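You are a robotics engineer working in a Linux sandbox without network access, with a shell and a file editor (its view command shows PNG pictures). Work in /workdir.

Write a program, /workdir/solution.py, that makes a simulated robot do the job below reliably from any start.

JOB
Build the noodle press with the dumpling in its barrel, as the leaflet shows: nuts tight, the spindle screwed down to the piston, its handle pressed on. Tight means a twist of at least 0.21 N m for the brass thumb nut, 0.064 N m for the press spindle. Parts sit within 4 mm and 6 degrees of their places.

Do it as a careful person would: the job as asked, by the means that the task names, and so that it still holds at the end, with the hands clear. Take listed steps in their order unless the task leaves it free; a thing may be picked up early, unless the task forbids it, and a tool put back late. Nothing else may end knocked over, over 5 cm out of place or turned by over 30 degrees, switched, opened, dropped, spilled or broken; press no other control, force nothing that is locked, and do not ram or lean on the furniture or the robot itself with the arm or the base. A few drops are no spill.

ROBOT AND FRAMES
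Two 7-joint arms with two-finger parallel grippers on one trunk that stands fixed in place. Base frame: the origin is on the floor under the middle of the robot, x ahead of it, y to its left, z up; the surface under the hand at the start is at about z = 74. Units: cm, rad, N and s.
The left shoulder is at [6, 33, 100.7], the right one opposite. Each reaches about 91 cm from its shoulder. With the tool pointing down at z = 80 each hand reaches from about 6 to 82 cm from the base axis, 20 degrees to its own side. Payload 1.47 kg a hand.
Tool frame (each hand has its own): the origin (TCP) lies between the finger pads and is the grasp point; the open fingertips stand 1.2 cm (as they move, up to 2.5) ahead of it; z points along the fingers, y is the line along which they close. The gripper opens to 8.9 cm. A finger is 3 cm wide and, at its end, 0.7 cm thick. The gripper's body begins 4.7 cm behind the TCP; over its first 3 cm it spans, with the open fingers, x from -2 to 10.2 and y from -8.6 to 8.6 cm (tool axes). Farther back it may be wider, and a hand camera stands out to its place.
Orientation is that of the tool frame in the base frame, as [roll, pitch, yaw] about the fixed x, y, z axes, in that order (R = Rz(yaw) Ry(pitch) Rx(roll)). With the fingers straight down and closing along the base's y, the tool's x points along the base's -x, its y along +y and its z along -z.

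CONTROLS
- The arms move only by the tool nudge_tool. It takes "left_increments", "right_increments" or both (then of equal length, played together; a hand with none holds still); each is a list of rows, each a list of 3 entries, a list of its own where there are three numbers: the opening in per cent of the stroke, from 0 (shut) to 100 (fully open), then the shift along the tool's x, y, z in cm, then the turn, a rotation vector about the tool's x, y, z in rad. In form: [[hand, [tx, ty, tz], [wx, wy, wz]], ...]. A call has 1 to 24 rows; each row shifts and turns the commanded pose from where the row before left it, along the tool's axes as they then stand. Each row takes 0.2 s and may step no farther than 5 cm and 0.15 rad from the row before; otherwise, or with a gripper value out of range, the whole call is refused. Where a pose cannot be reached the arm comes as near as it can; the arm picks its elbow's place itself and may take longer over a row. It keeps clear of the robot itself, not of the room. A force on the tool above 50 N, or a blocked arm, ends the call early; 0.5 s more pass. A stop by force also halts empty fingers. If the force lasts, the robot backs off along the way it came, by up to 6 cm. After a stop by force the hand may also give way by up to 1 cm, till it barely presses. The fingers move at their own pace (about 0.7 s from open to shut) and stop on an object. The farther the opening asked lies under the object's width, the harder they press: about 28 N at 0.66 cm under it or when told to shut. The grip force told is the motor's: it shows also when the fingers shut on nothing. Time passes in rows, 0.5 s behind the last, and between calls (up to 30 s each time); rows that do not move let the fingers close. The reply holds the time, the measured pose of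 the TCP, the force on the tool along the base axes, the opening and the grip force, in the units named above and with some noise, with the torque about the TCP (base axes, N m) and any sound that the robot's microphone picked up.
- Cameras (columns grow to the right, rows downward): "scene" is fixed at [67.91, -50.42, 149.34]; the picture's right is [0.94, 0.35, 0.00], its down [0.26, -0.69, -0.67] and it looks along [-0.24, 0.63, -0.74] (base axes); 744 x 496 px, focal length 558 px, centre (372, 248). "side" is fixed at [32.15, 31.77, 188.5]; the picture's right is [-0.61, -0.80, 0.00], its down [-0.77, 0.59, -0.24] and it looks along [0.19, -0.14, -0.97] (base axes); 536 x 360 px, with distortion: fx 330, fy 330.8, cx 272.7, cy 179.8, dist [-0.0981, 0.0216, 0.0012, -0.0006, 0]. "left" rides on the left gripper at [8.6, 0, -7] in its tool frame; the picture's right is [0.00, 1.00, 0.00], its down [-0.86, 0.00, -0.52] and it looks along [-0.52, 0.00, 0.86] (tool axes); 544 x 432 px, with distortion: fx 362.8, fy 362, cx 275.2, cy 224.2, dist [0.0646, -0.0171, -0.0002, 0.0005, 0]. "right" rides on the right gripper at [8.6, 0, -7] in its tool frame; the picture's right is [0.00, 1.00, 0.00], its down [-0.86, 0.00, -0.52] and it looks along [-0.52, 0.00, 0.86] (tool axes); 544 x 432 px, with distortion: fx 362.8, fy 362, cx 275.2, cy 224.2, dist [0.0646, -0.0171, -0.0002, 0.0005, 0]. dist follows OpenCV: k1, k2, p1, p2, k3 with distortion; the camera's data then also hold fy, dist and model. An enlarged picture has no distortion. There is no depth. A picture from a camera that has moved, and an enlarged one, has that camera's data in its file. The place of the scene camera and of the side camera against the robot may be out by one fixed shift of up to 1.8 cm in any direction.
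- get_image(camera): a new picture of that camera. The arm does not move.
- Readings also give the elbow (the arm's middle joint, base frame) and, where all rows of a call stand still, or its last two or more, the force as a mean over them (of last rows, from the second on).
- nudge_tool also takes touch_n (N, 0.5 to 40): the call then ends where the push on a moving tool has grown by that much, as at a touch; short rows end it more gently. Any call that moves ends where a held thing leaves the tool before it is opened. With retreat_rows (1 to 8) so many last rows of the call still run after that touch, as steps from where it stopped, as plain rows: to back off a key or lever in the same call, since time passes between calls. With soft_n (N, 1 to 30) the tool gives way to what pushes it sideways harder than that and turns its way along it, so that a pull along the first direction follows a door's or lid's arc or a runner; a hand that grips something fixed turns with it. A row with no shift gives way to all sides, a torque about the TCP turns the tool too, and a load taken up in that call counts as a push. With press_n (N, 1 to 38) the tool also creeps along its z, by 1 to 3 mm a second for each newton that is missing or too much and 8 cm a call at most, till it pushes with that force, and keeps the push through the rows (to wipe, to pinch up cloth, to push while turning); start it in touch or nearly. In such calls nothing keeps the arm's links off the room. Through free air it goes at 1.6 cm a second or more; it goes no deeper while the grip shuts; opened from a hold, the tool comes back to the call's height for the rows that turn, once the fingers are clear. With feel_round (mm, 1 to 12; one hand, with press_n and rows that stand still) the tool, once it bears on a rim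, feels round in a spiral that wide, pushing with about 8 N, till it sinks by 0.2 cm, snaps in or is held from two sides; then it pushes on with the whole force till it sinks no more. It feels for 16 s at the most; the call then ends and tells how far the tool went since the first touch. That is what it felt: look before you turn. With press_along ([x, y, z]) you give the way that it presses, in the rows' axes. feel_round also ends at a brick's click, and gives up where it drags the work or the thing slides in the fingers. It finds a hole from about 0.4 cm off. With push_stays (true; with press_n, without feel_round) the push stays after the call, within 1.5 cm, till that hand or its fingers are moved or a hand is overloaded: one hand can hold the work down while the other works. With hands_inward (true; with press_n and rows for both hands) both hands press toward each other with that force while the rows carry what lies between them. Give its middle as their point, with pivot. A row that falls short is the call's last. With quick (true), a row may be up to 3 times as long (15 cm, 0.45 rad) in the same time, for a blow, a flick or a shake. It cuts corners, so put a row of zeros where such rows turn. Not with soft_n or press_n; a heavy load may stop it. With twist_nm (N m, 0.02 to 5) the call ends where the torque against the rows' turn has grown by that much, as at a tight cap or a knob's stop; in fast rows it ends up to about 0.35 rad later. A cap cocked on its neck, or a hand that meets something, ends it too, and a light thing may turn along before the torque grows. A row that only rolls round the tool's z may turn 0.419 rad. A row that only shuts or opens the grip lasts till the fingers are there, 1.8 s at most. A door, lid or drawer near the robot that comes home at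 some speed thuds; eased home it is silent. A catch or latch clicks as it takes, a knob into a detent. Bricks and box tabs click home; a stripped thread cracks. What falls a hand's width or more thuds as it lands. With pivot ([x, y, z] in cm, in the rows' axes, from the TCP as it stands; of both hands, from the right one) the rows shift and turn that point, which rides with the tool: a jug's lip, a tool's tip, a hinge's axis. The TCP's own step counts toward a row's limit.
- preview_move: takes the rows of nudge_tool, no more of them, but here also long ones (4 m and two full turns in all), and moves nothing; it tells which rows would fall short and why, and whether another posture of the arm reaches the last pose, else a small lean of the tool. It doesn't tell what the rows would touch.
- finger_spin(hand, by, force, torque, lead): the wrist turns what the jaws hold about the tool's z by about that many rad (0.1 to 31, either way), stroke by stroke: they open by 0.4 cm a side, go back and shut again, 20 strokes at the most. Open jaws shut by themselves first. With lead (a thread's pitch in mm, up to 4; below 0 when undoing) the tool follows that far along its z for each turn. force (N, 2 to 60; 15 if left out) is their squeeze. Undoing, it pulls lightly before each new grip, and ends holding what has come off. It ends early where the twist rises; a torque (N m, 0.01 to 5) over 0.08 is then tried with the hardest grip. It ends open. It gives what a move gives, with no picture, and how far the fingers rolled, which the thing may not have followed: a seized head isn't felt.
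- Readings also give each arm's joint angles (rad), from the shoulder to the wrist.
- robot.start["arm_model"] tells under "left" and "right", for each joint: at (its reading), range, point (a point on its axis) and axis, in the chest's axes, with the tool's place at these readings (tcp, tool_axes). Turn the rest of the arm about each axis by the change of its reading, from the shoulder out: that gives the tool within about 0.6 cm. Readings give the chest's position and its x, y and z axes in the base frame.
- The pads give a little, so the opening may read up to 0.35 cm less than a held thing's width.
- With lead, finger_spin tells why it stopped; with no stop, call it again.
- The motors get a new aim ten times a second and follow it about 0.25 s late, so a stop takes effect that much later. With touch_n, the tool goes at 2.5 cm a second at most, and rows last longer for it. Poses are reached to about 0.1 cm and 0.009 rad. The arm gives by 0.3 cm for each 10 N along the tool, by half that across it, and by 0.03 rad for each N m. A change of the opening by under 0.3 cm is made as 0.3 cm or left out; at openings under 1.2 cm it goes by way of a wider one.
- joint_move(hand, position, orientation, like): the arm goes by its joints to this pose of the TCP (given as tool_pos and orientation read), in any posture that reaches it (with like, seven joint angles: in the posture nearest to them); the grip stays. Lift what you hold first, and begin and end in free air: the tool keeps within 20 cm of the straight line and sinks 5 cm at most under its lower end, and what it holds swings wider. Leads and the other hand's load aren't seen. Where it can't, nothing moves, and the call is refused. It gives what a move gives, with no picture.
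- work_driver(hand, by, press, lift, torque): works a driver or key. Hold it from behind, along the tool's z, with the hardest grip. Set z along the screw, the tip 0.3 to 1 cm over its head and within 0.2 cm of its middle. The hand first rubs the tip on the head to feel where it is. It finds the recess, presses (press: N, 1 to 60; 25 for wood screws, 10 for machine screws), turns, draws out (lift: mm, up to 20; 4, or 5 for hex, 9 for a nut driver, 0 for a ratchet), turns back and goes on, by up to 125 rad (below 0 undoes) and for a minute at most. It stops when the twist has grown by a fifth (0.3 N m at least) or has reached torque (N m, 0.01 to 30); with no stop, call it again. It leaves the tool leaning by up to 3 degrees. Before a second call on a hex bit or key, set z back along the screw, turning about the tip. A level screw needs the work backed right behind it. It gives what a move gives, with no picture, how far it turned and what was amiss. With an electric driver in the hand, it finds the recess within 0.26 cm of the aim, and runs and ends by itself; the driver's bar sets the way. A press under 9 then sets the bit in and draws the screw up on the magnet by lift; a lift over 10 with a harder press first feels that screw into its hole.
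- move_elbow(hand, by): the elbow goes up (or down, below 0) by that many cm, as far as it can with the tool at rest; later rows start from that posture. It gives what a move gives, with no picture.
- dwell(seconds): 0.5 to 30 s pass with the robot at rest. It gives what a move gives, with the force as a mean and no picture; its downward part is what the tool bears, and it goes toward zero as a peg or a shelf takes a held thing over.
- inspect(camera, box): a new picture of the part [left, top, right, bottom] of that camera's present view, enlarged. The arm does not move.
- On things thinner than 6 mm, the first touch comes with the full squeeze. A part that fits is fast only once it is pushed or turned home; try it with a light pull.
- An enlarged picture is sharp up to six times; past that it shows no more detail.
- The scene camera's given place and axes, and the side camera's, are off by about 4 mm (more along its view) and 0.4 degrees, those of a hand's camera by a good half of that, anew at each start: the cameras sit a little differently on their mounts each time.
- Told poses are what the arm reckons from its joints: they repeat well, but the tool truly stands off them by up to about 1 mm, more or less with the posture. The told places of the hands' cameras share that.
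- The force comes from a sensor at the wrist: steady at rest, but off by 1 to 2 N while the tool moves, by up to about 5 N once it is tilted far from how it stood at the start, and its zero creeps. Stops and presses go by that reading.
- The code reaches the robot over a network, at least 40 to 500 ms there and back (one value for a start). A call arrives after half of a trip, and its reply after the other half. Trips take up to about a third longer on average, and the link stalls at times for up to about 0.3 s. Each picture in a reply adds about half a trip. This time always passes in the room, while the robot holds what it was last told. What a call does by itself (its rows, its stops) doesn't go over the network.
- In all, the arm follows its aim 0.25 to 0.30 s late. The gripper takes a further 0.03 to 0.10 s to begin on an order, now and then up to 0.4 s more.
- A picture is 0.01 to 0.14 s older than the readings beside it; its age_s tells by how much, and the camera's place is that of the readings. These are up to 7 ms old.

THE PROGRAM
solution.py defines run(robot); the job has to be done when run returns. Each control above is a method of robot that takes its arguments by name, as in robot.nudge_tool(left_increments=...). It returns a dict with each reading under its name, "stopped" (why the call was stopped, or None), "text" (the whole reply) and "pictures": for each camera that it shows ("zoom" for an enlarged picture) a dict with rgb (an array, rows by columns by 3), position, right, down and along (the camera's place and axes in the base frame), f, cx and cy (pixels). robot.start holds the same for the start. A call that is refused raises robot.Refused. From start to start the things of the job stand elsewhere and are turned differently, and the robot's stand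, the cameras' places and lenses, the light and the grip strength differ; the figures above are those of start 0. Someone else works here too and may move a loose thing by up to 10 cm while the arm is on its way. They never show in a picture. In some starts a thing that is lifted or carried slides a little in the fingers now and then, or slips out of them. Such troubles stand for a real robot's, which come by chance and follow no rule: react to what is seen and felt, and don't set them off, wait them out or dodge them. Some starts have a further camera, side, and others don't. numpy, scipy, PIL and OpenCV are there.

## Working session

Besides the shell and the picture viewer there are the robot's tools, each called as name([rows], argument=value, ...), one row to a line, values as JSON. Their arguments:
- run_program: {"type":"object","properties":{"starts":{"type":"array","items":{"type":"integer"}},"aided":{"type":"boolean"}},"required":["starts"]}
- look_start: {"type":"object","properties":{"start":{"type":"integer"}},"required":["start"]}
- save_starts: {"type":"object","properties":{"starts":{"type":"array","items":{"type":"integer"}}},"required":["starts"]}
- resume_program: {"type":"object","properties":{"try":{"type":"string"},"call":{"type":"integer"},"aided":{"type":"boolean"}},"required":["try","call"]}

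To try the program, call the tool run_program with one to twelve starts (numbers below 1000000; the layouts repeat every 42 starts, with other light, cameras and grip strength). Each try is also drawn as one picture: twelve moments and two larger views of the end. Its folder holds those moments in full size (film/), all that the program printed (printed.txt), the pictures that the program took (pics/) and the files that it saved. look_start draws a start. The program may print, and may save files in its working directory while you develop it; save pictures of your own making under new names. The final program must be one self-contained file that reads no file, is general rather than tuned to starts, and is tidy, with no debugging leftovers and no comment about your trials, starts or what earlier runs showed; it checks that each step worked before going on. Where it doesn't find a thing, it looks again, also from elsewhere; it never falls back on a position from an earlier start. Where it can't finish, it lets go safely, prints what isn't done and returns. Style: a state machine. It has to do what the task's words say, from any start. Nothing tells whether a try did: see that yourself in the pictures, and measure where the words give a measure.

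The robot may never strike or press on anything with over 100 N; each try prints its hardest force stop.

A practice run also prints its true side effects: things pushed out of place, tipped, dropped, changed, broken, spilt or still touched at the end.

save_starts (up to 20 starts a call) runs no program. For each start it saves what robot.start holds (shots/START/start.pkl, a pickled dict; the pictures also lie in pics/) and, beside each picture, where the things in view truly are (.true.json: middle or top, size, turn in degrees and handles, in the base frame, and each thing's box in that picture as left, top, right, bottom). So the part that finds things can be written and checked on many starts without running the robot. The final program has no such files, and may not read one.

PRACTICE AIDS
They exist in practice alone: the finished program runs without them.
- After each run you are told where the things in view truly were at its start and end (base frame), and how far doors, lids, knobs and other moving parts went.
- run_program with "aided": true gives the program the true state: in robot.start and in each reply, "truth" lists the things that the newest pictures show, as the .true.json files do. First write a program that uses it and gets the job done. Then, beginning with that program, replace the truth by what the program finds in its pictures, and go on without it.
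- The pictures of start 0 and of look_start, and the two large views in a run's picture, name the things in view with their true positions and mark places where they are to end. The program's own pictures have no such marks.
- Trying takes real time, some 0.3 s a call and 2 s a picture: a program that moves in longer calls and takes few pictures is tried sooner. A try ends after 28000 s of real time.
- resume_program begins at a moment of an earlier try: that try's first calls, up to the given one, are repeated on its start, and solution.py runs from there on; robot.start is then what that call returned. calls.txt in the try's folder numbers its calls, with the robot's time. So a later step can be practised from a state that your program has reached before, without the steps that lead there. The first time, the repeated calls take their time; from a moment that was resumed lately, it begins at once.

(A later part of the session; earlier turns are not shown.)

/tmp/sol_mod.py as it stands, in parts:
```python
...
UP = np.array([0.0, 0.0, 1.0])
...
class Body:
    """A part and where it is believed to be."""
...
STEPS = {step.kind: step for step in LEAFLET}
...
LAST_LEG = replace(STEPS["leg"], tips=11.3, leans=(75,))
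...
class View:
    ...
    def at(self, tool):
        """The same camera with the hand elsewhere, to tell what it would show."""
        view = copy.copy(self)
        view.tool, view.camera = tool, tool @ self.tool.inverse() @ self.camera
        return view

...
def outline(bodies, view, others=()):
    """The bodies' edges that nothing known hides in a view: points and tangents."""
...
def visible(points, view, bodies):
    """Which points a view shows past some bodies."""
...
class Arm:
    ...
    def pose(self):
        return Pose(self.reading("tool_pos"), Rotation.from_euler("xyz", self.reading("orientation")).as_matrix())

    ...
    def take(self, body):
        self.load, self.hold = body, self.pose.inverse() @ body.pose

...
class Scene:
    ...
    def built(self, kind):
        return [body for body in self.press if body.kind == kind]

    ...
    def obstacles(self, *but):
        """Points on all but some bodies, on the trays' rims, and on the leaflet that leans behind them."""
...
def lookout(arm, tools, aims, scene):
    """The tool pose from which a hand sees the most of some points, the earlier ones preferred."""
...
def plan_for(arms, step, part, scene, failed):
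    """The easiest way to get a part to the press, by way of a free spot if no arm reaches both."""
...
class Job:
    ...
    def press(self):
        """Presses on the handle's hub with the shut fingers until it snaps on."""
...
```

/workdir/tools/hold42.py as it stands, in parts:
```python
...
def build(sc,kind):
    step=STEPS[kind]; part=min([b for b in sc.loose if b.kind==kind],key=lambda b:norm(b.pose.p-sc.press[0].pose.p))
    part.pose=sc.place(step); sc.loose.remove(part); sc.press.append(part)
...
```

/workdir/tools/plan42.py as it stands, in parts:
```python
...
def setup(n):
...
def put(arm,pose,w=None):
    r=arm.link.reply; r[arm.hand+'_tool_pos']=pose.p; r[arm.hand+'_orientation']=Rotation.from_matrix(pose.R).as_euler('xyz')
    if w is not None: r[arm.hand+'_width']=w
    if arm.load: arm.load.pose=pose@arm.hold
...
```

```bash
cd /workdir; cat src/c_vision.py
```

```text
# ------------------------------------------------------------------------------ vision

CAMERA = np.array([8.6, 0.0, -7.0])      # a hand camera's place in the tool frame
SIGHT = np.array([-0.516, 0.0, 0.856])   # and the way it looks
FAINT, LIKELY, CLEAR = 0.27, 0.36, 0.45  # the likeness of a part that may be there, that is, and that is in plain view


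class View:
    """A picture without distortion, its camera's pose, and the hand that carries the camera."""

    def __init__(self, picture, tool, width, mount):
        self.f, self.centre = picture["f"], np.array([picture["cx"], picture["cy"]])
        rgb = np.ascontiguousarray(picture["rgb"], np.uint8)
        if "dist" in picture:
            def matrix(fy):
                return np.array([[self.f, 0, picture["cx"] - 0.5], [0, fy, picture["cy"] - 0.5], [0, 0, 1]])
            maps = cv2.initUndistortRectifyMap(matrix(picture.get("fy", self.f)), np.array(picture["dist"], float),
                                               None, matrix(self.f), rgb.shape[1::-1], cv2.CV_32FC1)
            rgb = cv2.remap(rgb, *maps, cv2.INTER_LINEAR, borderMode=cv2.BORDER_REPLICATE)
        self.rgb = cv2.GaussianBlur(rgb.astype(np.float32), (0, 0), 0.8)
        self.tone = np.sqrt(self.rgb + 4)
        self.size = np.array(rgb.shape[1::-1])
        axes = np.array([picture[key] for key in ("right", "down", "along")], float).T
        self.told = Pose(picture["position"], Rotation.from_matrix(axes).as_matrix())
        self.tool, self.width, self.fields = tool, width, {}
        self.remount(mount)

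    def remount(self, mount):
        """Corrects the camera's pose by a shift and a turn in the tool frame."""
        R, self.mount = self.tool.R, mount.copy()
        self.camera = Pose(self.told.p + R @ mount[:3], rot(R @ mount[3:]) @ self.told.R)

    def at(self, tool):
        """The same camera with the hand elsewhere, to tell what it would show."""
        view = copy.copy(self)
        view.tool, view.camera = tool, tool @ self.tool.inverse() @ self.camera
        return view

    def project(self, points):
        """Pixel coordinates and depths of points."""
        local = self.camera.local(points)
        depth = np.maximum(local[..., 2], 0.1)
        return local[..., :2] * (self.f / depth[..., None]) + self.centre - 0.5, depth

    def normals(self, points, tangents):
        """Unit normals, in the picture, of edges through points."""
        normals = np.cross(self.camera.local(points), tangents @ self.camera.R)[..., :2]
        return normals / (norm(normals, axis=-1, keepdims=True) + 1e-9)

    def shows(self, points):
        """Which points lie in the picture and not behind the fingers."""
        pixels, depth = self.project(points)
        shown = ((pixels > 9) & (pixels < self.size - 10)).all(-1) & (depth > 1)
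        rays = self.tool.local(points) - CAMERA + 1e-9
        for box in hand_boxes(self.width)[:8]:
            low, high = (box[0] - CAMERA) / rays, (box[1] - CAMERA) / rays
            enter, leave = np.minimum(low, high).max(-1), np.maximum(low, high).min(-1)
            shown &= (enter > leave) | (enter > 0.98)
        return shown

    @staticmethod
    def sample(image, pixels):
        found = cv2.remap(image, pixels.reshape(-1, pixels.shape[-2], 2).astype(np.float32), None, cv2.INTER_LINEAR)
        return found.reshape(*pixels.shape[:-1], -1)

    def colours(self, points):
        return self.sample(self.rgb, self.project(points)[0])

    def field(self, blur):
        """The edges' direction at each pixel, as a doubled angle's cosine and sine; zero where none."""
        blur = round(2 ** (round(2 * math.log2(max(blur, 0.7))) / 2), 1)
        if blur not in self.fields:
            tone = cv2.GaussianBlur(self.tone, (0, 0), max(0.3 * blur, 0.3))
            dx, dy = cv2.Sobel(tone, -1, 1, 0, scale=0.125), cv2.Sobel(tone, -1, 0, 1, scale=0.125)
            xx, yy, xy = ((a * b).sum(-1) for a, b in ((dx, dx), (dy, dy), (dx, dy)))
            tensor = cv2.GaussianBlur(np.dstack([xx - yy, 2 * xy, xx + yy]), (0, 0), blur)
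            floor = 2 * np.median(tensor[::4, ::4, 2]) + 0.02 / blur
            self.fields[blur] = tensor[..., :2] / (tensor[..., 2:] + floor)
        return self.fields[blur]

    def agreement(self, pixels, normals, blur):
        """How well the picture's edges run as expected at the pixels: 1 fully, 0 by chance."""
        found = self.sample(self.field(blur), pixels)
        x, y = normals[..., 0], normals[..., 1]
        return found[..., 0] * (x * x - y * y) + found[..., 1] * 2 * x * y

    def nearest_edges(self, pixels, normals, reach):
        """Distances in pixels along the normals to the likeliest edge, and weights for them."""
        steps = np.linspace(-1, 1, 33) * reach[:, None]
        line = pixels[:, None] + steps[..., None] * normals[:, None]
        aside = normals[:, None, ::-1] * [1, -1]
        ahead, behind = (sum(self.sample(self.rgb, line + shift * aside + side * normals[:, None])
                             for shift in (-1.5, 0, 1.5)) / 3 for side in (1, -1))
        strength = norm(ahead - behind, axis=-1) / (2 * np.sqrt(ahead.mean((1, 2)) + 4)[:, None])
        peak = np.zeros(strength.shape, bool)
        peak[:, 1:-1] = (strength[:, 1:-1] > strength[:, :-2]) & (strength[:, 1:-1] >= strength[:, 2:])
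        trust = strength ** 2 / (strength ** 2 + 0.25)
        likely = peak * trust * strength ** 0.3 * np.exp(-2 * np.linspace(-1, 1, 33) ** 2)
        best, rows = np.clip(likely.argmax(1), 1, 31), np.arange(len(pixels))
        before, at, after = (strength[rows, best + k] for k in (-1, 0, 1))
        fine = np.clip((before - after) / (2 * (before - 2 * at + after) - 1e-9), -0.5, 0.5)
        return steps[rows, best] + fine * reach / 16, (peak * trust)[rows, best]


def outline(bodies, view, others=()):
    """The bodies' edges that nothing known hides in a view: points and tangents."""
    found, eye = [], view.camera.p
    for body in bodies:
        points, tangents = body.shape.edges(body.pose.local(eye))
        points, tangents = body.pose(points), tangents @ body.pose.R.T
        shown = visible(points, view, {*bodies, *others} - {body})
        found.append((points[shown], tangents[shown]))
    return tuple(np.concatenate(each) for each in zip(*found))


def visible(points, view, bodies):
    """Which points a view shows past some bodies."""
    shown = view.shows(points)
    for body in bodies:
        if shown.any():
            shown[shown] = ~screens(body, points[shown], view.camera.p)
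    return shown


def screens(body, points, eye):
    """Which points a body hides from eye."""
    points, eye = body.pose.local(points), body.pose.local(eye)
    rays = eye - points + 1e-9
    low, high = (body.shape.skin.min(0) - points) / rays, (body.shape.skin.max(0) - points) / rays
    enter = np.maximum(np.minimum(low, high).max(1), 0.1 / norm(rays, axis=1))
    leave = np.minimum(np.maximum(low, high).min(1), 1)
    near, hidden = enter < leave, np.zeros(len(points), bool)
    if near.any():
        along = np.linspace(enter[near], leave[near], 20).T
        hidden[near] = body.shape.distance(points[near, None] + along[..., None] * rays[near, None]).min(1) < 0
    return hidden


def balance(normals):
    """Weights that let edges of all directions count alike, so that mere stripes score nothing."""
    sector = (np.arctan2(normals[:, 1], normals[:, 0]) * 4 / math.pi).round().astype(int) % 4
    weights = 1 / (np.bincount(sector)[sector] + 4)
    return weights / weights.sum()


def likeness(views, bodies, others=()):
    """How well the views' edges agree with the bodies', up to 1; None where too little shows."""
    scores = []
    for view in views:
        points, tangents = outline(bodies, view, others)
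        if len(points) >= 16:
            (pixels, depth), normals = view.project(points), view.normals(points, tangents)
            scores.append(view.agreement(pixels, normals, 0.05 * view.f / depth.mean()) @ balance(normals))
    return float(np.mean(scores)) if scores else None


class Group:
    """Bodies that move as one, by about `play` along and about the axes of `frame`."""

    def __init__(self, bodies, play, frame=None):
        self.bodies, self.play = bodies, np.array(play, float)
        self.frame = frame or upright(bodies[0].pose.p)
        self.motion = Pose()

    def move(self, amount):
        motion = self.frame @ Pose(amount[:3], rot(amount[3:])) @ self.frame.inverse()
        for body in self.bodies:
            body.pose = motion @ self.motion.inverse() @ body.pose
        self.motion = motion

    def pulls(self, view, points, tangents, reach):
        """How each edge point's error depends on the group's and the camera's motion; errors; weights."""
        points, tangents = self.motion(points), tangents @ self.motion.R.T
        (pixels, depth), normals = view.project(points), view.normals(points, tangents)
        errors, weights = view.nearest_edges(pixels, normals, np.maximum(reach * view.f / depth, 3))
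        across = np.c_[normals, -((pixels - view.centre) * normals).sum(1) / view.f] @ view.camera.R.T
        own = np.c_[across @ self.frame.R, np.cross(points - self.motion(self.frame.p), across) @ self.frame.R]
        mount = -np.c_[across @ view.tool.R, np.cross(points - view.camera.p, across) @ view.tool.R]
        return own, mount, errors * depth / view.f, weights / (0.02 + 0.003 * depth) ** 2


def fit(views, groups, reach, others=(), mount_play=np.zeros(6)):
    """Moves the groups onto the edges within reach in the views.

    With mount_play the camera's pose on the hand is fitted as well, and returned.
    """
    play = np.concatenate([group.play for group in groups] + [mount_play])
    free, x = play > 0, np.r_[np.zeros(6 * len(groups)), views[0].mount if views else np.zeros(6)]
    others = [*others, *(body for group in groups for body in group.bodies)]
    for turn in range(7):
        if turn in (0, 3):
            edges = []
            for (k, group), view in itertools.product(enumerate(groups), views):
                points, tangents = outline(group.bodies, view, others)
                if len(points):
                    edges.append((k, view, group.motion.local(points), tangents @ group.motion.R))
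        if not edges:
            break
        found = []
        for k, view, points, tangents in edges:
            own, mount, errors, weights = groups[k].pulls(view, points, tangents, reach)
            rows = np.zeros((len(own), len(play)))
            rows[:, 6 * k:6 * k + 6], rows[:, -6:] = own, mount
            found.append((rows[:, free], errors, weights))
        rows, errors, weights = (np.concatenate(each) for each in zip(*found))
        step, prior = np.zeros(free.sum()), play[free] ** -2
        for scale in np.array([1, 0.5, 0.3, 0.25]) * reach:
            weight = weights / (1 + ((errors - rows @ step) / scale) ** 2) ** 2
            step = np.linalg.solve(rows.T * weight @ rows + np.diag(prior),
                                   rows.T @ (weight * errors) - prior * x[free])
        x[free] += step
        for k, group in enumerate(groups):
            group.move(x[6 * k:6 * k + 6])
        if mount_play.any():
            for view in views:
                view.remount(x[-6:])
        reach = max(0.6 * reach, 0.12)
    return x[-6:]


def sample_edges(points, tangents, weights, count):
    """So many of some edge points and their tangents, drawn by weight."""
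    few = np.searchsorted(np.cumsum(weights), (np.arange(count) + 0.5) / count)
    return points[few], tangents[few]


def best_move(views, bodies, moves, step, others):
    """That one of some moves, about step apart, after which bodies agree best with the views."""
    turns, shifts = np.array([move.R.T for move in moves]), np.array([move.p for move in moves])
    scores = np.zeros(len(moves))
    for view in views:
        points, tangents = outline(bodies, view, others)
        if len(points):
            points, tangents = sample_edges(points, tangents, balance(view.normals(points, tangents)), 160)
            placed = points @ turns + shifts[:, None]
            pixels, depth = view.project(placed)
            normals = view.normals(placed, tangents @ turns)
            scores += view.agreement(pixels, normals, 0.4 * step * view.f / depth.mean()).mean(1)
    return moves[scores.argmax()]


def track(views, bodies, frame, play, moves, step, doubt, others):
    """Fits bodies where they are believed to be, or after one of some moves if that is better by doubt.

    Returns their likeness; where they do not show that is zero, and they stay as they were.
    """
    start, best = [body.pose for body in bodies], (FAINT, None)
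    for move, handicap in ((Pose(), 0), (best_move(views, bodies, moves, step, others), doubt)):
        for body, pose in zip(bodies, start):
            body.pose = move @ pose
        for reach in (2 * step, 0.25):
            fit(views, [Group(bodies, play, move @ frame)], reach, others)
        score = (likeness(views, bodies, others) or 0) - handicap
        if score > best[0]:
            best = (score, [body.pose for body in bodies])
    for body, pose in zip(bodies, best[1] or start):
        body.pose = pose
    return best[0] if best[1] else 0.0


def follow_sliding(views, bodies, step, count, others):
    """Tracks bodies that may have slid on their support, by up to count steps each way."""
    frame, has_yaw = upright(bodies[0].pose.p), bool(bodies[0].shape.period or bodies[0].is_toppled)
    shifts, turn = np.arange(-count, count + 1) * step, step / LEG_CIRCLE * has_yaw
    moves = [frame @ upright([x, y, 0], yaw) @ frame.inverse()
             for x, y, yaw in itertools.product(shifts, shifts, np.unique(np.arange(-3, 4) * turn))]
    return track(views, bodies, frame, [2 * step, 2 * step, 0, 0, 0, turn / 3], moves, step, 0.02, others)


def follow_leaning(views, body, others):
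    """Tracks a body that may have ridden up in its seat and tilted."""
    frame, tilts = upright(body.pose.p), np.linspace(-0.3, 0.3, 31)
    moves = [frame @ Pose(lift * UP, rot([x, y, 0])) @ frame.inverse()
             for x, y, lift in itertools.product(tilts, tilts, (0, 0.5, 1))]
    return track(views, [body], frame, [0.3, 0.3, 0.3, 0.04, 0.04, 0], moves, 0.4, 0.02, others)


def grid(centre, span, step, z):
    """Level points within span of centre, as rows by columns."""
    xs, ys = (middle + np.arange(-half, half + step / 2, step) for middle, half in zip(centre, span))
    return np.stack(np.broadcast_arrays(xs[:, None], ys, z), -1)


def grid_scores(views, kind, rest, places, yaws, step):
    """For each place and yaw, how well a part that rests there in pose `rest` agrees with the views."""
    @functools.cache
    def edges(slant, bearing):
        towards = rot(bearing * UP) @ rot([0, slant, 0])
        points, tangents = shape.edges(rest.local(35 * towards[:, 2]))
        points, tangents = rest(points), tangents @ rest.R.T
        return sample_edges(points, tangents, balance(tangents @ towards), 40)

    shape, total, count = SHAPES[kind], np.zeros((len(places), len(yaws))), np.zeros(len(places))
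    is_round, is_lying = len(yaws) == 1, abs(rest.R[2, 2]) < 0.99
    for view in views:
        rays = view.camera.p - places
        slants = np.round(np.arctan2(norm(rays[:, :2], axis=1), rays[:, 2]) / 0.25) * 0.25 * (is_round or is_lying)
        shown = view.shows(places + rest(shape.middle)[2] * UP)
        for slant in np.unique(slants[shown]):
            some = np.flatnonzero(shown & (slants == slant))
            blur = 0.5 * step * view.f / norm(rays[some], axis=1).mean()
            for k, yaw in enumerate(yaws):
                points, tangents = edges(slant, round(wrap(heading(rays[some].mean(0)) - yaw) * 3) / 3 * is_lying)
                turns = np.arctan2(rays[some, 1], rays[some, 0]) if is_round else np.array([yaw])
                turns = rot(turns[:, None] * UP).transpose(0, 2, 1)
                placed = places[some, None] + points @ turns
                normals = view.normals(placed, tangents @ turns)
                total[some, k] += view.agreement(view.project(placed)[0], normals, blur).mean(1)
            count[some] += 1
    return total / (count[:, None] + 0.3)


def is_pale(views, body, in_brass=False):
    """Whether the top of a body shows whitish; brass round it makes it darker and yellower."""
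    spots = body.middle + [polar(1.2, angle, 1.2) for angle in range(6)]
    red, _, blue = np.median([view.colours(spots) for view in views] or np.zeros((1, 1, 3)), (0, 1))
    brightness, blueness = (10, 0.43) if in_brass else (80, 0.6)
    return red > brightness and blueness * red < blue < 1.25 * red


def brassy_spots(views, centre, span, others):
    """The spot near centre, if any, that looks yellower than the wood in every view that shows it past the others."""
    places = grid(centre, (span, span), 0.4, TRAY + 0.8)
    least = np.full(places.shape[:2], np.inf)
    for view in views:
        red, green, blue = np.moveaxis(np.log(view.colours(places) + 10), -1, 0)
        shown = visible(places.reshape(-1, 3), view, others).reshape(least.shape)
        tint, wood = 2 * green - red - blue, shown & (red > blue + 0.2)
        if wood.any():
            tint = cv2.blur(shown * np.clip(tint - np.median(tint[wood]), 0, 0.4), (4, 4))
            least = np.where(shown, np.minimum(least, tint), least)
    least = np.nan_to_num(least, posinf=0)
    return list(places[least >= max(least.max(), 0.13)][:1])


def socket_yaw(views, foot):
    """The yaw at which the foot's sockets lie on dark spots."""
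    yaws = np.arange(-THIRD / 2, THIRD / 2, 0.01)
    probes = np.array([polar(radius, k * math.pi / 3, 3.2) for radius in (0.25, 1.05) for k in range(6)])
    spots = foot.pose.p + [[polar(LEG_CIRCLE, yaw + k * THIRD) + probes for k in range(3)] for yaw in yaws]
    scores = np.zeros(len(yaws))
    for view in views:
        tone = np.log(view.colours(spots).sum(-1) + 15)
        contrast = np.median(tone[..., 6:], -1) - tone[..., :6].mean(-1)
        scores += (np.clip(contrast, -0.3, 1) * view.shows(spots).all(-1)).sum(1)
    return yaws[scores.argmax()]


def search(views, kind, rest, centre, span, floor, most, others):
    """The likeliest places of a part within span of centre, as (likeness, body).

    The part rests in pose `rest` on floor(places), which is not a number where it cannot be.
    """
    shape = SHAPES[kind]
    period = shape.period if abs(rest.R[2, 2]) > 0.99 else 2 * math.pi
    size = norm(rest(shape.skin)[:, :2], axis=1).max()
    step = min(max(0.4, size / 8), 1.0, min(span) / 15)
    places, found = grid(centre, span, step, 0).reshape(-1, 3), []
    places[:, 2] = floor(places)
    places = places[~np.isnan(places[:, 2])]
    yaws = np.arange(0, period, step / size) if period else [0.0]
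    scores = grid_scores(views, kind, rest, places, yaws, step)
    while len(found) < most and scores.max(initial=0) > 0.08:
        at, turn = np.unravel_index(scores.argmax(), scores.shape)
        scores[norm(places - places[at], axis=1) < 1.5] = 0
        near = grid(places[at], (step, step), step / 3, places[at, 2]).reshape(-1, 3)
        turns = yaws[turn] + np.linspace(-1, 1, 7) * step / size if period else yaws
        fine = grid_scores(views, kind, rest, near, turns, step / 2)
        at, turn = np.unravel_index(fine.argmax(), fine.shape)
        body = Body(kind, upright(near[at], turns[turn]) @ rest)
        seeing = [view for view in views if view.shows(body.middle)]
        if kind == "foot":
            fit(seeing, [Group([body], [0.5, 0.5, 0, 0, 0, 0])], 0.5, others)
            body.pose = upright(body.pose.p, socket_yaw(views, body))
        fit(seeing, [Group([body], [0.5, 0.5, 0, 0, 0, 0.1 * bool(period)])], 0.4, others)
        score = likeness(seeing, [body], others) or 0.0
        found.append((score if kind != "dumpling" or is_pale(seeing, body) else 0.0, body))
    return found


class Tray:
    """The rectangle of a blue tray."""

    def __init__(self, corners):
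        self.pose = upright([*corners.mean(0), 0], wrap(heading(corners[1] - corners[0]), math.pi / 2))
        self.half = np.abs(self.pose.local(np.c_[corners, np.zeros(4)])).mean(0)[:2]
        x, y = self.half - 0.45
        self.rim = self.pose(tube(0, 0, 0, corners=[(x, y), (-x, y), (-x, -y), (x, -y)]).ring(RIM, 0, 0.5)[0])

    def depth(self, points):
        """How far inside the tray points lie."""
        return (self.half - np.abs(self.pose.local(points)[..., :2])).min(-1)


def find_trays(views, centre, span):
    places = grid(centre, span, 0.3, (TRAY + RIM) / 2)
    votes = np.zeros(places.shape[:2])
    for view in views:
        red, _, blue = np.moveaxis(view.colours(places), -1, 0)
        votes += view.shows(places) * np.where(blue > 1.25 * red + 5, 1, -1)
    mask, trays = (votes > 0).astype(np.uint8), []
    for operation, size in ((cv2.MORPH_OPEN, 3), (cv2.MORPH_CLOSE, 11), (cv2.MORPH_OPEN, 7)):
        mask = cv2.morphologyEx(mask, operation, np.ones((size, size), np.uint8))
    for contour in cv2.findContours(mask, cv2.RETR_EXTERNAL, cv2.CHAIN_APPROX_NONE)[0]:
        if cv2.contourArea(cv2.convexHull(contour)) * 0.3 ** 2 > 300:
            points = places[contour[:, 0, 1], contour[:, 0, 0], :2]
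            trays.append(Tray(cv2.boxPoints(cv2.minAreaRect(points.astype(np.float32))).astype(float)))
    return trays
```

```bash
cd /workdir; cat dev/z_debug.py; cat tools/hold42.py; cat tools/build.py
```

```text
# ======================= development wrapper =======================
import io, pickle, base64, time, traceback, zlib
np.set_printoptions(suppress=True, precision=2, linewidth=200)
_G = globals()
class _P(pickle.Pickler):
    def persistent_id(s, o):
        if isinstance(o, type) and _G.get(o.__name__) is o and o is not Rotation: return ('c', o.__name__)
        if isinstance(o, Link): return ('l', 0)
        if isinstance(o, np.ndarray) and o.size > 200000: return ('n', 0)
        if isinstance(o, Step): return ('s', 'LAST' if o is LAST_LEG else o.kind)
def _dumps(o):
    b = io.BytesIO(); _P(b).dump(o); return b.getvalue()
def _loads(b, link):
    class U(pickle.Unpickler):
        def persistent_load(s, i): return _G[i[1]] if i[0] == 'c' else link if i[0] == 'l' else None if i[0] == 'n' else STEPS.get(i[1], LAST_LEG)
    return U(io.BytesIO(b)).load()
_D = dict(n=0, job=None, state=None, snaps=[], looks=[], log=None, pics=0, truth=[])
def _log(*a):
    if _D['log'] is None: _D['log'] = open('log.txt', 'w')
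    print(*a, file=_D['log'], flush=True)
_call0 = Link.call
def _call(self, control, **k):
    try: r = _call0(self, control, **k)
    finally: _D['n'] += 1
    hand = k.get('hand') or k.get('camera') or ('left' if 'left_increments' in k else 'right' if 'right_increments' in k else (_D['job'].arm.hand if _D['job'].arm else 'left'))
    opts = {a: (np.round(b, 2).tolist() if not isinstance(b, (str, bool)) else b) for a, b in k.items() if 'incre' not in a and a not in ('hand', 'camera', 'press_along', 'like', 'orientation', 'position')}
    rows = k.get(hand + '_increments')
    extra = [l for l in r['text'].split('\n') if not l.startswith(('clock', 'left_', 'right_', 'chest', 'left joints', 'right joints', 'picture'))]
    if hand in ('left', 'right'):
        g = lambda n: np.array(r[f'{hand}_{n}'])
        _log(f"   #{_D['n']} [{r['clock']:.1f}] {hand[0].upper()} {control[:5]} {len(rows) if rows else ''} {opts or ''} p{g('tool_pos')} f{g('ft_force')} t{g('ft_torque')} w{g('width')} g{g('gripper_force')} q{g('joint angles')[[2,3,6]]}", ' | '.join(extra)[:200] if control != 'get_image' else '')
    if control == 'get_image': _D['pics'] += 1; _D['truth'] = r.get('truth', [])
    return r
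Link.call = _call
_look0 = Arm.look
def _look(self):
    v = _look0(self); job = _D['job']
    _D['looks'].append(dict(n=_D['n'], pic=_D['pics'], hand=self.hand, state=_D['state'].name, job=zlib.compress(_dumps(job)), p=self.pose.p, R=self.pose.R, width=self.width, truth=_D['truth']))
    if job.todo and _D['state'].name != 'SURVEY':
        for t in _D['truth']:
            if t['name'].endswith(job.step.kind) and job.part and norm(np.array(t['centre']) - job.part.middle) < 6:
                _log('      TRUE', t['name'], t['centre'], t['yaw'], t['tilt'], t['foot_top_z'])
    return v
Arm.look = _look
_fit0 = fit
def fit(views, groups, reach, others=(), mount_play=np.zeros(6)):
    before = [g.bodies[0].pose for g in groups]
    x = _fit0(views, groups, reach, others, mount_play)
    if _D['state'].name not in ('SURVEY', 'SEARCH') and not _D.get('quiet'):
        for g, b in zip(groups, before):
            o = g.bodies[0]; l = likeness(views, g.bodies, others)
            _log(f"      fit {o.kind}{'+' if len(g.bodies) > 1 else ''} d{o.pose.p - b.p} r{rotvec(o.pose.R @ b.R.T) * 57.3} -> {o.pose.p} top {o.top} yaw {o.pose.yaw * 57.3:.1f} like {l if l is None else round(l, 2)}")
    return x
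_track0 = track
def track(views, bodies, *a):
    b = bodies[0].pose; _D['quiet'] = True
    l = _track0(views, bodies, *a); _D['quiet'] = False; o = bodies[0]
    _log(f"      track {o.kind}{'+' if len(bodies) > 1 else ''} d{o.pose.p - b.p} r{rotvec(o.pose.R @ b.R.T) * 57.3} -> {o.pose.p} yaw {o.pose.yaw * 57.3:.1f} like {l:.2f}")
    if norm(o.pose.p - b.p) > 0.5: _log(f"  jump {o.kind} {o.pose.p - b.p} in {_D['state'].name} (call {_D['n']})")
    return l
_enter0 = Job.enter
def _save():
    pickle.dump(dict(snaps=_D['snaps'], looks=_D['looks']), open('state.pkl', 'wb'))
def _enter(self, state):
    _D['state'] = state
    _D['snaps'].append((_D['n'], state.name, self.todo[0].kind if self.todo else '', zlib.compress(_dumps(self))))
    if STOP and state.name == STOP[0] and len(self.todo) <= STOP[1] and 'experiment' in _G: experiment(self); return State.END
    if STOP and state.name == STOP[0] and len(self.todo) <= STOP[1]: return State.FINISH if STOP[0] != 'FINISH' else State.END
    p = self.plan
    _log(f"{state.name} {self.todo[0].kind if self.todo else ''} call {_D['n']} t {self.link.reply['clock']:.0f}", f"{p.arm.hand} lean {p.take.lean} facing {p.take.facing*57.3:.0f}->{p.put.facing*57.3:.0f} {'relay' if p.spot else ''}" if state.name == 'REACH' else '')
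    try:
        nxt = _enter0(self, state)
    except Trouble as e:
        _log('TROUBLE', e); print(f"  (call {_D['n']}, {state.name})"); _D['troubles'] = _D.get('troubles', 0) + 1
        if _D['troubles'] > MAXTROUBLE: return State.END
        raise
    finally:
        _save()
    if state.name == 'SURVEY':
        _log('mounts', [a.mount.round(3).tolist() for a in self.arms])
        for b in self.scene.loose + self.scene.press: _log('   ', b.kind, b.pose.p, round(b.pose.yaw * 57.3, 1))
    if state.name == 'SEAT':
        _log(f'      gap {self.gap():.2f}')
        if _D['n'] - _D['snaps'][-1][0] > 5: print(f"  long seat {self.step.kind} (call {_D['n']})")
    return nxt
Job.enter = _enter
def run(robot):
    try:
        if RESUME:
            link = Link(robot); n, state, blob = RESUME
            job = _loads(zlib.decompress(base64.b64decode(blob)), link); _D['n'] = n; _D['job'] = job; _D['state'] = State[state]
            if 'experiment' in _G: return experiment(job)
            job.run(State[state])
        else:
            _D['job'] = job = Job(robot); job.run()
        print('clock', job.link.reply['clock'], 'calls', _D['n'], 'left to do', len(job.todo))
    except Exception:
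        print(traceback.format_exc()); _log(traceback.format_exc())
import sys; sys.path.insert(0,'/workdir/tools')
from plan42 import *
def hand_points(tool,width):
    pts=[]
    for lo,hi in hand_boxes(width):
        g=np.stack(np.meshgrid(*[np.linspace(a,b,int(np.ceil((b-a)/1.2))+1) for a,b in zip(lo,hi)]),-1).reshape(-1,3)
        pts.append(g[((g==lo)|(g==hi)).any(1)])
    return tool(np.concatenate(pts))
def build(sc,kind):
    step=STEPS[kind]; part=min([b for b in sc.loose if b.kind==kind],key=lambda b:norm(b.pose.p-sc.press[0].pose.p))
    part.pose=sc.place(step); sc.loose.remove(part); sc.press.append(part)
if __name__=='__main__':
  tips=float(sys.argv[1]); leans=eval(sys.argv[2])
  for n in map(int,sys.argv[3:]):
    link,arms,sc=setup(n); L,R=arms
    for a in arms: put(a,a.parking)
    for k in ('dish','leg','leg'): build(sc,k)
    leg=[b for b in sc.loose if b.kind=='leg'][0]; plate=[b for b in sc.loose if b.kind=='plate'][0]
    step=replace(STEPS['leg'],tips=tips,leans=leans); place=sc.place(step); pts=sc.obstacles(leg)
    out=f"{n:2d} foot {sc.press[0].pose.p[:2].round()} leg {leg.pose.p[:2].round()} "
    for lean in leans:
        G=list(grasps(step,[lean]))
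        tk=efforts(R,step,[leg.pose@g.pose for g in G],pts,8); pt=efforts(R,step,[place@g.pose for g in G],pts,8)
        f=lambda c,P:[round(math.degrees(R.turn(P@g.pose))) for g,x in zip(G,c) if x<math.inf]
        fam={g.family for g,x in zip(G,tk) if x<math.inf}&{g.family for g,x in zip(G,pt) if x<math.inf}
        out+=f"\n    {lean}: take {sorted(f(tk,leg.pose))} put {sorted(f(pt,place))} fam {len(fam)}"
    print(out)
"""build.py [final] [resume=RUN:CALL[:STATE]] [stop=STATE:N] [max=N] [exp=FILE]"""
import sys,glob,pickle,base64
a=dict(x.split('=') if '=' in x else (x,1) for x in sys.argv[1:])
s=''.join(open(f).read() for f in sorted(glob.glob('/workdir/src/[a-y]_*.py')))
if 'final' not in a:
    res=None
    if 'resume' in a:
        run,call,*st=a['resume'].split(':'); d=f'/workdir/runs/{run}'
        sn=[x for x in pickle.load(open(d+'/state.pkl','rb'))['snaps'] if x[0]==int(call) and (not st or x[1]==st[0])][0]
        res=(sn[0],sn[1],base64.b64encode(sn[3]).decode()); print('resume',d,sn[:3])
    stop=(a['stop'].split(':')[0],int(a['stop'].split(':')[1])) if 'stop' in a else None
    s+=f"\nRESUME={res!r}\nSTOP={stop!r}\nMAXTROUBLE={int(a.get('max',99))}\n"+open('/workdir/dev/z_debug.py').read()
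    if 'exp' in a: s+=open(a['exp']).read()
open('/workdir/solution.py','w').write(s); compile(s,'s','exec'); print(len(s.split('\n')),'lines')
```

```bash
cd /workdir; cat > /tmp/q4.py <<'E'
from hold42 import *
for n in map(int,sys.argv[1:]):
    link,arms,sc=setup(n); L,R=arms
    for a in arms: put(a,a.parking)
    for k in ('dish','leg','leg'): build(sc,k)
    leg=[b for b in sc.loose if b.kind=='leg'][0]; plate=[b for b in sc.loose if b.kind=='plate'][0]
    place=sc.place(LAST_LEG); pl=plan_for([R],LAST_LEG,leg,sc,[]); build(sc,'leg'); sc.hands=[Body('hand',place@pl.put.pose)]
    st=STEPS['plate']; pp=plan_for([L],st,plate,sc,[]); put(L,plate.pose@pp.take.pose,st.width); L.take(plate)
    L.last_view.width=2.5
    hover=pp.tool(sc.place(st))+(st.entry+3.5)*UP; pts=sc.obstacles(plate)
    shifts = sorted(itertools.product((0, -3), (0, 3, -3, 6, -6), (0, 3)), key=norm)
    tools=[hover+(hover.R@[x,y,0]*[1,1,0]+z*UP) for x,y,z in shifts]
    out=f"{n:2d} facing {pp.put.facing*57.3:4.0f}"
    legs=sc.built('leg')
    for name,aims in (('tops',sc.aims(st)),('legs',np.concatenate([b.skin for b in legs])),('free',np.concatenate([b.skin for b in legs[:2]])),('press',np.concatenate([b.skin for b in sc.press if b.kind!='dish']))):
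        tool=lookout(L,tools,aims,sc)
        if tool is None: out+=f" | {name} none"; continue
        k=[i for i,t in enumerate(tools) if t is tool][0]
        v=L.last_view.at(tool); O=sc.press+sc.hands+[Body('plate',tool@L.hold)]
        out+=f" | {name} {shifts[k]} {visible(sc.aims(st),v,O).mean():.1f}/{len(outline([sc.press[0]],v,O)[0]):3d}/{len(outline(legs,v,O)[0]):3d} v{visible(aims,v,O).mean():.2f}"
    print(out)
E
PYTHONPATH=tools:$PYTHONPATH timeout 550 python3 /tmp/q4.py 0 1 3 7 10 25 34 38 12 20
```

```text
 0 facing  330 | tops (0, -6, 3) 0.5/138/258 v0.50 | legs (0, -6, 0) 0.4/144/270 v0.29 | free (0, -6, 0) 0.4/144/270 v0.33 | press (0, -3, 0) 0.1/103/121 v0.13
 1 facing  330 | tops (0, -6, 3) 0.5/139/259 v0.50 | legs (0, -6, 0) 0.4/143/272 v0.30 | free (0, -6, 0) 0.4/143/272 v0.34 | press (0, -3, 0) 0.1/ 96/122 v0.12
 3 facing  330 | tops (0, -6, 3) 0.5/138/258 v0.50 | legs (0, -6, 0) 0.4/140/270 v0.30 | free (0, -6, 0) 0.4/140/270 v0.33 | press (0, -3, 0) 0.1/ 97/119 v0.12
 7 facing  330 | tops (0, -6, 3) 0.5/137/258 v0.50 | legs (0, -6, 0) 0.4/136/271 v0.30 | free (0, -6, 0) 0.4/136/271 v0.34 | press (0, -3, 0) 0.1/ 94/112 v0.11
10 facing  330 | tops (0, -6, 3) 0.5/139/257 v0.50 | legs (0, -6, 0) 0.4/141/268 v0.29 | free (0, -6, 0) 0.4/141/268 v0.33 | press (0, -3, 0) 0.1/100/122 v0.13
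25 facing   90 | tops (0, 6, 0) 0.6/138/253 v0.56 | legs (0, 6, 0) 0.6/138/253 v0.29 | free (0, -3, 3) 0.1/ 98/162 v0.32 | press (0, -3, 0) 0.1/ 97/136 v0.14
34 facing   90 | tops (0, 6, 0) 0.6/148/252 v0.56 | legs (0, 6, 0) 0.6/148/252 v0.28 | free (0, -3, 3) 0.1/101/148 v0.30 | press (0, 3, 0) 0.3/123/150 v0.13
38 facing  330 | tops (0, -6, 3) 0.5/143/259 v0.50 | legs (0, -6, 0) 0.4/142/272 v0.30 | free (0, -6, 0) 0.4/142/272 v0.34 | press (0, -3, 0) 0.1/ 95/120 v0.12
12 facing  330 | tops (0, -6, 3) 0.5/139/259 v0.50 | legs (0, -6, 0) 0.4/140/272 v0.30 | free (0, -6, 0) 0.4/140/272 v0.34 | press (0, -3, 0) 0.1/ 92/116 v0.11
20 facing  330 | tops (0, -6, 3) 0.5/142/260 v0.50 | legs (0, -6, 0) 0.4/140/272 v0.30 | free (0, -6, 0) 0.4/140/272 v0.34 | press (0, -3, 0) 0.1/ 94/119 v0.12
```

```bash
cd /workdir; cat > /tmp/q5.py <<'E'
from hold42 import *
import pickle,zlib,io
import common
print([x for x in dir(common) if not x.startswith('_')][:80])
E
ls tools; sed -n 1,60p tools/plan42.py; grep -n "ALIGN plate" -A14 runs/072_start1/log.txt | cut -c1-220 | head -40
```

```text
around.py
build.py
cam.py
close_eval.py
close_sets.py
dry.py
dump.py
ed.py
ends.py
ex45.py
ex46.py
ex47.py
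ex71.py
hold42.py
kin.py
lay.py
legs.py
lg.sh
log.sh
mont.py
peg.py
plan42.py
rings.py
seats.py
sock.py
variants.py
vis.py
import sys; sys.path.insert(0,'/workdir/tools')
from vis import *
class FakeRobot:
    class Refused(Exception): pass
    def __init__(s,n): s.start=pickle.load(open(f'/workdir/shots/{n}/start.pkl','rb'))
def setup(n):
    B=world(n); link=Link(FakeRobot(n)); link.reply=dict(link.reply); arms=[Arm(link,h) for h in('left','right')]
    sc=Scene(); sc.press=[b for b in B if b.kind=='foot']; sc.loose=[b for b in B if b.kind!='foot']
    f=sc.press[0].pose; f.R=rot(wrap(f.yaw,THIRD)*UP)
    legs=sorted([b for b in B if b.kind=='leg'],key=lambda b:b.pose.p[1]); ty=wrap(heading(legs[2].pose.p-legs[0].pose.p)-math.pi/2)
    for dy in (-31.4,32.5):
        P=upright([*(f.p[:2]),0],ty)@Pose([-1.4,dy,0]); sc.trays.append(Tray(P(np.array([[-16.9,-19.5,0],[16.9,-19.5,0],[16.9,19.5,0],[-16.9,19.5,0]]))[:,:2]))
    sc.holders=[Body('holder',upright([*b.pose.p[:2],TRAY])) for b in B if b.kind in('leg','spindle','sleeve')]
    return link,arms,sc
def put(arm,pose,w=None):
    r=arm.link.reply; r[arm.hand+'_tool_pos']=pose.p; r[arm.hand+'_orientation']=Rotation.from_matrix(pose.R).as_euler('xyz')
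    if w is not None: r[arm.hand+'_width']=w
    if arm.load: arm.load.pose=pose@arm.hold
def go(arm,goal,sc):
    t=time.time(); a=arm.pose; way=route(arm,goal,sc); put(arm,goal)
    return f"{sum(norm(p.p-q.p) for p,q in zip([a]+way,way)):.0f}cm/{time.time()-t:.1f}s"
if __name__=='__main__':
  for n in map(int,sys.argv[1:]):
    link,arms,sc=setup(n); print('== start',n,sc.press[0].pose.p,{k:sum(b.kind==k for b in sc.loose) for k in STEPS if sum(b.kind==k for b in sc.loose)!=STEPS[k].count})
    for a in arms: put(a,a.parking)
    for step in LEAFLET:
      for k in range(step.count):
        try:
          part=min([b for b in sc.loose if b.kind==step.kind],key=lambda b:norm(b.pose.p-sc.press[0].pose.p))
          while 1:
            t=time.time(); pl=plan_for(arms,step,part,sc,[]); t=time.time()-t; a=pl.arm; place=pl.spot or sc.place(step)
            o=arms[a is arms[0]]; r0=go(o,o.parking,sc)
            put(a,a.pose,step.opening); r1=go(a,pl.take.near(part.pose)+4*UP,sc); put(a,part.pose@pl.take.pose,step.width); a.take(part)
            pts=sc.obstacles(part); g1=clearance(pts,a.pose,step.opening); s1=a.slack([a.pose])[0]; f1=math.degrees(a.turn(a.pose)); lo=lowest(a.pose,step.width)-TRAY
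            put(a,a.pose+3.5*UP); r2=go(a,pl.tool(place)+((0 if pl.spot else step.entry)+3.5+step.sag)*UP,sc); put(a,pl.tool(place))
            print(f"{step.kind:9s}{a.hand:6s}lean {pl.take.lean:3d} turn {f1:5.0f} {math.degrees(a.turn(a.pose)):5.0f} gap {g1:.1f} {clearance(pts,a.pose,step.opening):.1f} slack {s1:.2f} {a.slack([a.pose])[0]:.2f} low {lo:.2f} plan {t:.1f}s {r0} {r1} {r2}", 'RELAY %s'%place.p.round() if pl.spot else '')
            a.load=None; put(a,pl.put.near(place),step.opening)
            if not pl.spot: break
          if step.thread:
            a,run=plan_strokes(arms,step,part.pose,sc.obstacles(part)); print('   strokes',a.hand,run[0].lean,len(run))
            part.pose=part.pose+(step.thread.home-step.seat)*UP
        except Trouble as e:
          print('!!!',step.kind,e); 
          for a in arms: a.load=None; put(a,a.parking)
          part.pose=sc.place(step)
        if step.kind=='dumpling': part.pose=part.pose+-4.6*UP
        sc.loose.remove(part); sc.press.append(part)
228:ALIGN plate call 118 t 283 
229-   #119 [287.1] L nudge 15  p[ 55.77  14.86 104.7 ] f[-0.3 -0.1 -5. ] t[ 0.18 -0.1   0.  ] w2.52 g28.3 q[ 0.1   1.59 -0.15] 
230-   #120 [287.1] L get_i   p[ 55.77  14.86 104.7 ] f[-0.3 -0.1 -5. ] t[ 0.18 -0.1   0.  ] w2.52 g28.3 q[ 0.1   1.59 -0.15] 
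231-      TRUE three-cornered plate [55.6, 11.4, 102.4] -91.0 0 [101.9, 102.8]
232-      track plate d[-0.12  0.07  0.02] r[-0.07  0.07 -0.46] -> [ 53.72  11.51 101.99] yaw -0.1 like 0.86
233-      track foot+ d[ 0.06 -0.21 -0.  ] r[ 0.    0.   -1.52] -> [56.34  9.72 74.  ] yaw -1.1 like 0.47
234-      fit leg+ d[ 0. -0.  0.] r[0. 0. 0.] -> [63.54  9.57 75.5 ] top [63.54  9.57 95.4 ] yaw -1.1 like 0.39
235-   #121 [292.8] L nudge 19 {'touch_n': 7} p[58.47 13.   99.1 ] f[ 0.  -0.2 -4.3] t[ 0.19 -0.09  0.  ] w2.52 g27.9 q[ 0.1   1.59 -0.15] 
236-   #122 [292.8] L get_i   p[58.47 13.   99.1 ] f[ 0.  -0.2 -4.3] t[ 0.19 -0.09  0.  ] w2.52 g27.9 q[ 0.1   1.59 -0.15] 
237-      TRUE three-cornered plate [58.3, 9.6, 96.8] -92.0 0 [96.4, 97.3]
238-      track plate d[ 0.01 -0.03  0.03] r[-0.2  -0.17 -0.47] -> [56.38  9.63 96.43] yaw -1.4 like 0.86
239-SEAT plate call 122 t 293 
240-   #123 [294.9] L nudge 3 {'touch_n': 7} p[58.45 13.11 98.59] f[ 0.1 -0.5 -4.6] t[ 0.23 -0.08  0.  ] w2.52 g27.9 q[ 0.1   1.61 -0.15] 
241-   #124 [297.6] L nudge 15 {'touch_n': 5} p[58.48 13.15 98.13] f[ 0.1 -0.5 -2. ] t[0.22 0.03 0.01] w2.52 g28.4 q[ 0.1   1.62 -0.15] stopped in row 9 (left hand): the force on the tool changed by as much as was asked;
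242-   #125 [299.3] L nudge 3 {'touch_n': 7} p[58.51 13.05 98.64] f[ 0.1 -0.3 -4.6] t[ 0.19 -0.06  0.  ] w2.52 g28.2 q[ 0.1   1.6  -0.13] 
--
281:ALIGN plate call 161 t 380 
282-   #162 [382.0] L nudge 4  p[ 61.48  18.29 104.58] f[ 0.3 -0.4 -4.4] t[ 0.22 -0.05  0.01] w2.49 g28.4 q[ 0.08  1.37 -0.25] 
283-   #163 [382.0] L get_i   p[ 61.48  18.29 104.58] f[ 0.3 -0.4 -4.4] t[ 0.22 -0.05  0.01] w2.49 g28.4 q[ 0.08  1.37 -0.25] 
284-      TRUE three-cornered plate [61.3, 14.9, 102.2] -91.0 0 [101.8, 102.7]
285-      track plate d[-0.02 -0.02  0.04] r[-0.18  0.12  0.16] -> [ 59.39  14.91 101.91] yaw -0.8 like 0.84
286-      track foot+ d[-0.18  0.29 -0.  ] r[0.   0.   1.27] -> [56.15 10.01 74.  ] yaw 0.1 like 0.56
287-      fit leg+ d[0.01 0.01 0.  ] r[0. 0. 0.] -> [63.37 10.02 75.5 ] top [63.37 10.02 95.4 ] yaw 0.1 like 0.6
288-   #164 [388.7] L nudge 24 {'touch_n': 7} p[58.14 13.37 98.93] f[ 0.1 -0.2 -4.4] t[ 0.17 -0.07  0.  ] w2.49 g28.3 q[ 0.12  1.61 -0.13] 
289-   #165 [388.7] L get_i   p[58.14 13.37 98.93] f[ 0.1 -0.2 -4.4] t[ 0.17 -0.07  0.  ] w2.49 g28.3 q[ 0.12  1.61 -0.13] 
290-      TRUE three-cornered plate [58.0, 10.0, 96.6] -90.0 0 [96.2, 97.0]
291-      track plate d[ 0.04  0.05 -0.01] r[-0.05 -0.03  0.11] -> [56.13 10.04 96.23] yaw -0.3 like 0.85
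292-SEAT plate call 165 t 389 
293-   #166 [390.8] L nudge 3 {'touch_n': 7} p[58.18 13.38 98.62] f[ 0.  -0.3 -4.5] t[ 0.2  -0.08  0.  ] w2.49 g28.4 q[ 0.12  1.62 -0.12] 
294-   #167 [394.9] L nudge 16 {'touch_n': 5} p[58.19 13.32 97.04] f[ 0.4 -0.8 -4.5] t[ 0.18 -0.04  0.04] w2.49 g28.1 q[ 0.12  1.65 -0.12] 
295-   #168 [397.9] L nudge 11 {'touch_n': 10} p[58.17 13.33 94.83] f[ 0.3 -1.2 -4.3] t[ 0.17 -0.05  0.06] w2.49 g27.6 q[ 0.12  1.7  -0.11] 
```

```bash
cd /workdir; sed -e 's/L.last_view.width=2.5/L.last_view.width=3.5/' -e 's/v=L.last_view.at(tool); O=/v=L.last_view.at(tool); v.width=2.5; O=/' /tmp/q4.py > /tmp/q6.py; PYTHONPATH=tools:$PYTHONPATH timeout 550 python3 /tmp/q6.py 0 1 7 10 25 34
```

```text
 0 facing  330 | tops (-3, 0, 3) 0.2/ 99/110 v0.25 | legs (0, -3, 3) 0.1/107/141 v0.18 | free (0, -6, 0) 0.4/144/270 v0.33 | press (0, -3, 0) 0.1/103/121 v0.13
 1 facing  330 | tops (-3, 0, 3) 0.2/ 95/106 v0.25 | legs (0, -3, 3) 0.1/ 98/141 v0.18 | free (0, -6, 0) 0.4/143/272 v0.34 | press (0, -3, 0) 0.1/ 96/122 v0.12
 7 facing  330 | tops (-3, 0, 3) 0.2/ 95/106 v0.25 | legs (0, -3, 0) 0.1/ 94/112 v0.13 | free (0, -6, 0) 0.4/136/271 v0.34 | press (0, -3, 0) 0.1/ 94/112 v0.11
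10 facing  330 | tops (-3, 0, 3) 0.2/ 99/103 v0.25 | legs (0, -3, 3) 0.1/104/149 v0.18 | free (0, -6, 0) 0.4/141/268 v0.33 | press (0, -3, 0) 0.1/100/122 v0.13
25 facing   90 | tops (0, 3, 0) 0.3/123/146 v0.33 | legs (0, 6, 0) 0.6/138/253 v0.29 | free (0, -3, 3) 0.1/ 98/162 v0.32 | press (0, 3, 0) 0.3/123/146 v0.12
34 facing   90 | tops (0, 3, 0) 0.3/123/150 v0.33 | legs (0, 3, 0) 0.3/123/150 v0.17 | free (0, -3, 3) 0.1/101/148 v0.30 | press (0, 3, 0) 0.3/123/150 v0.13
```

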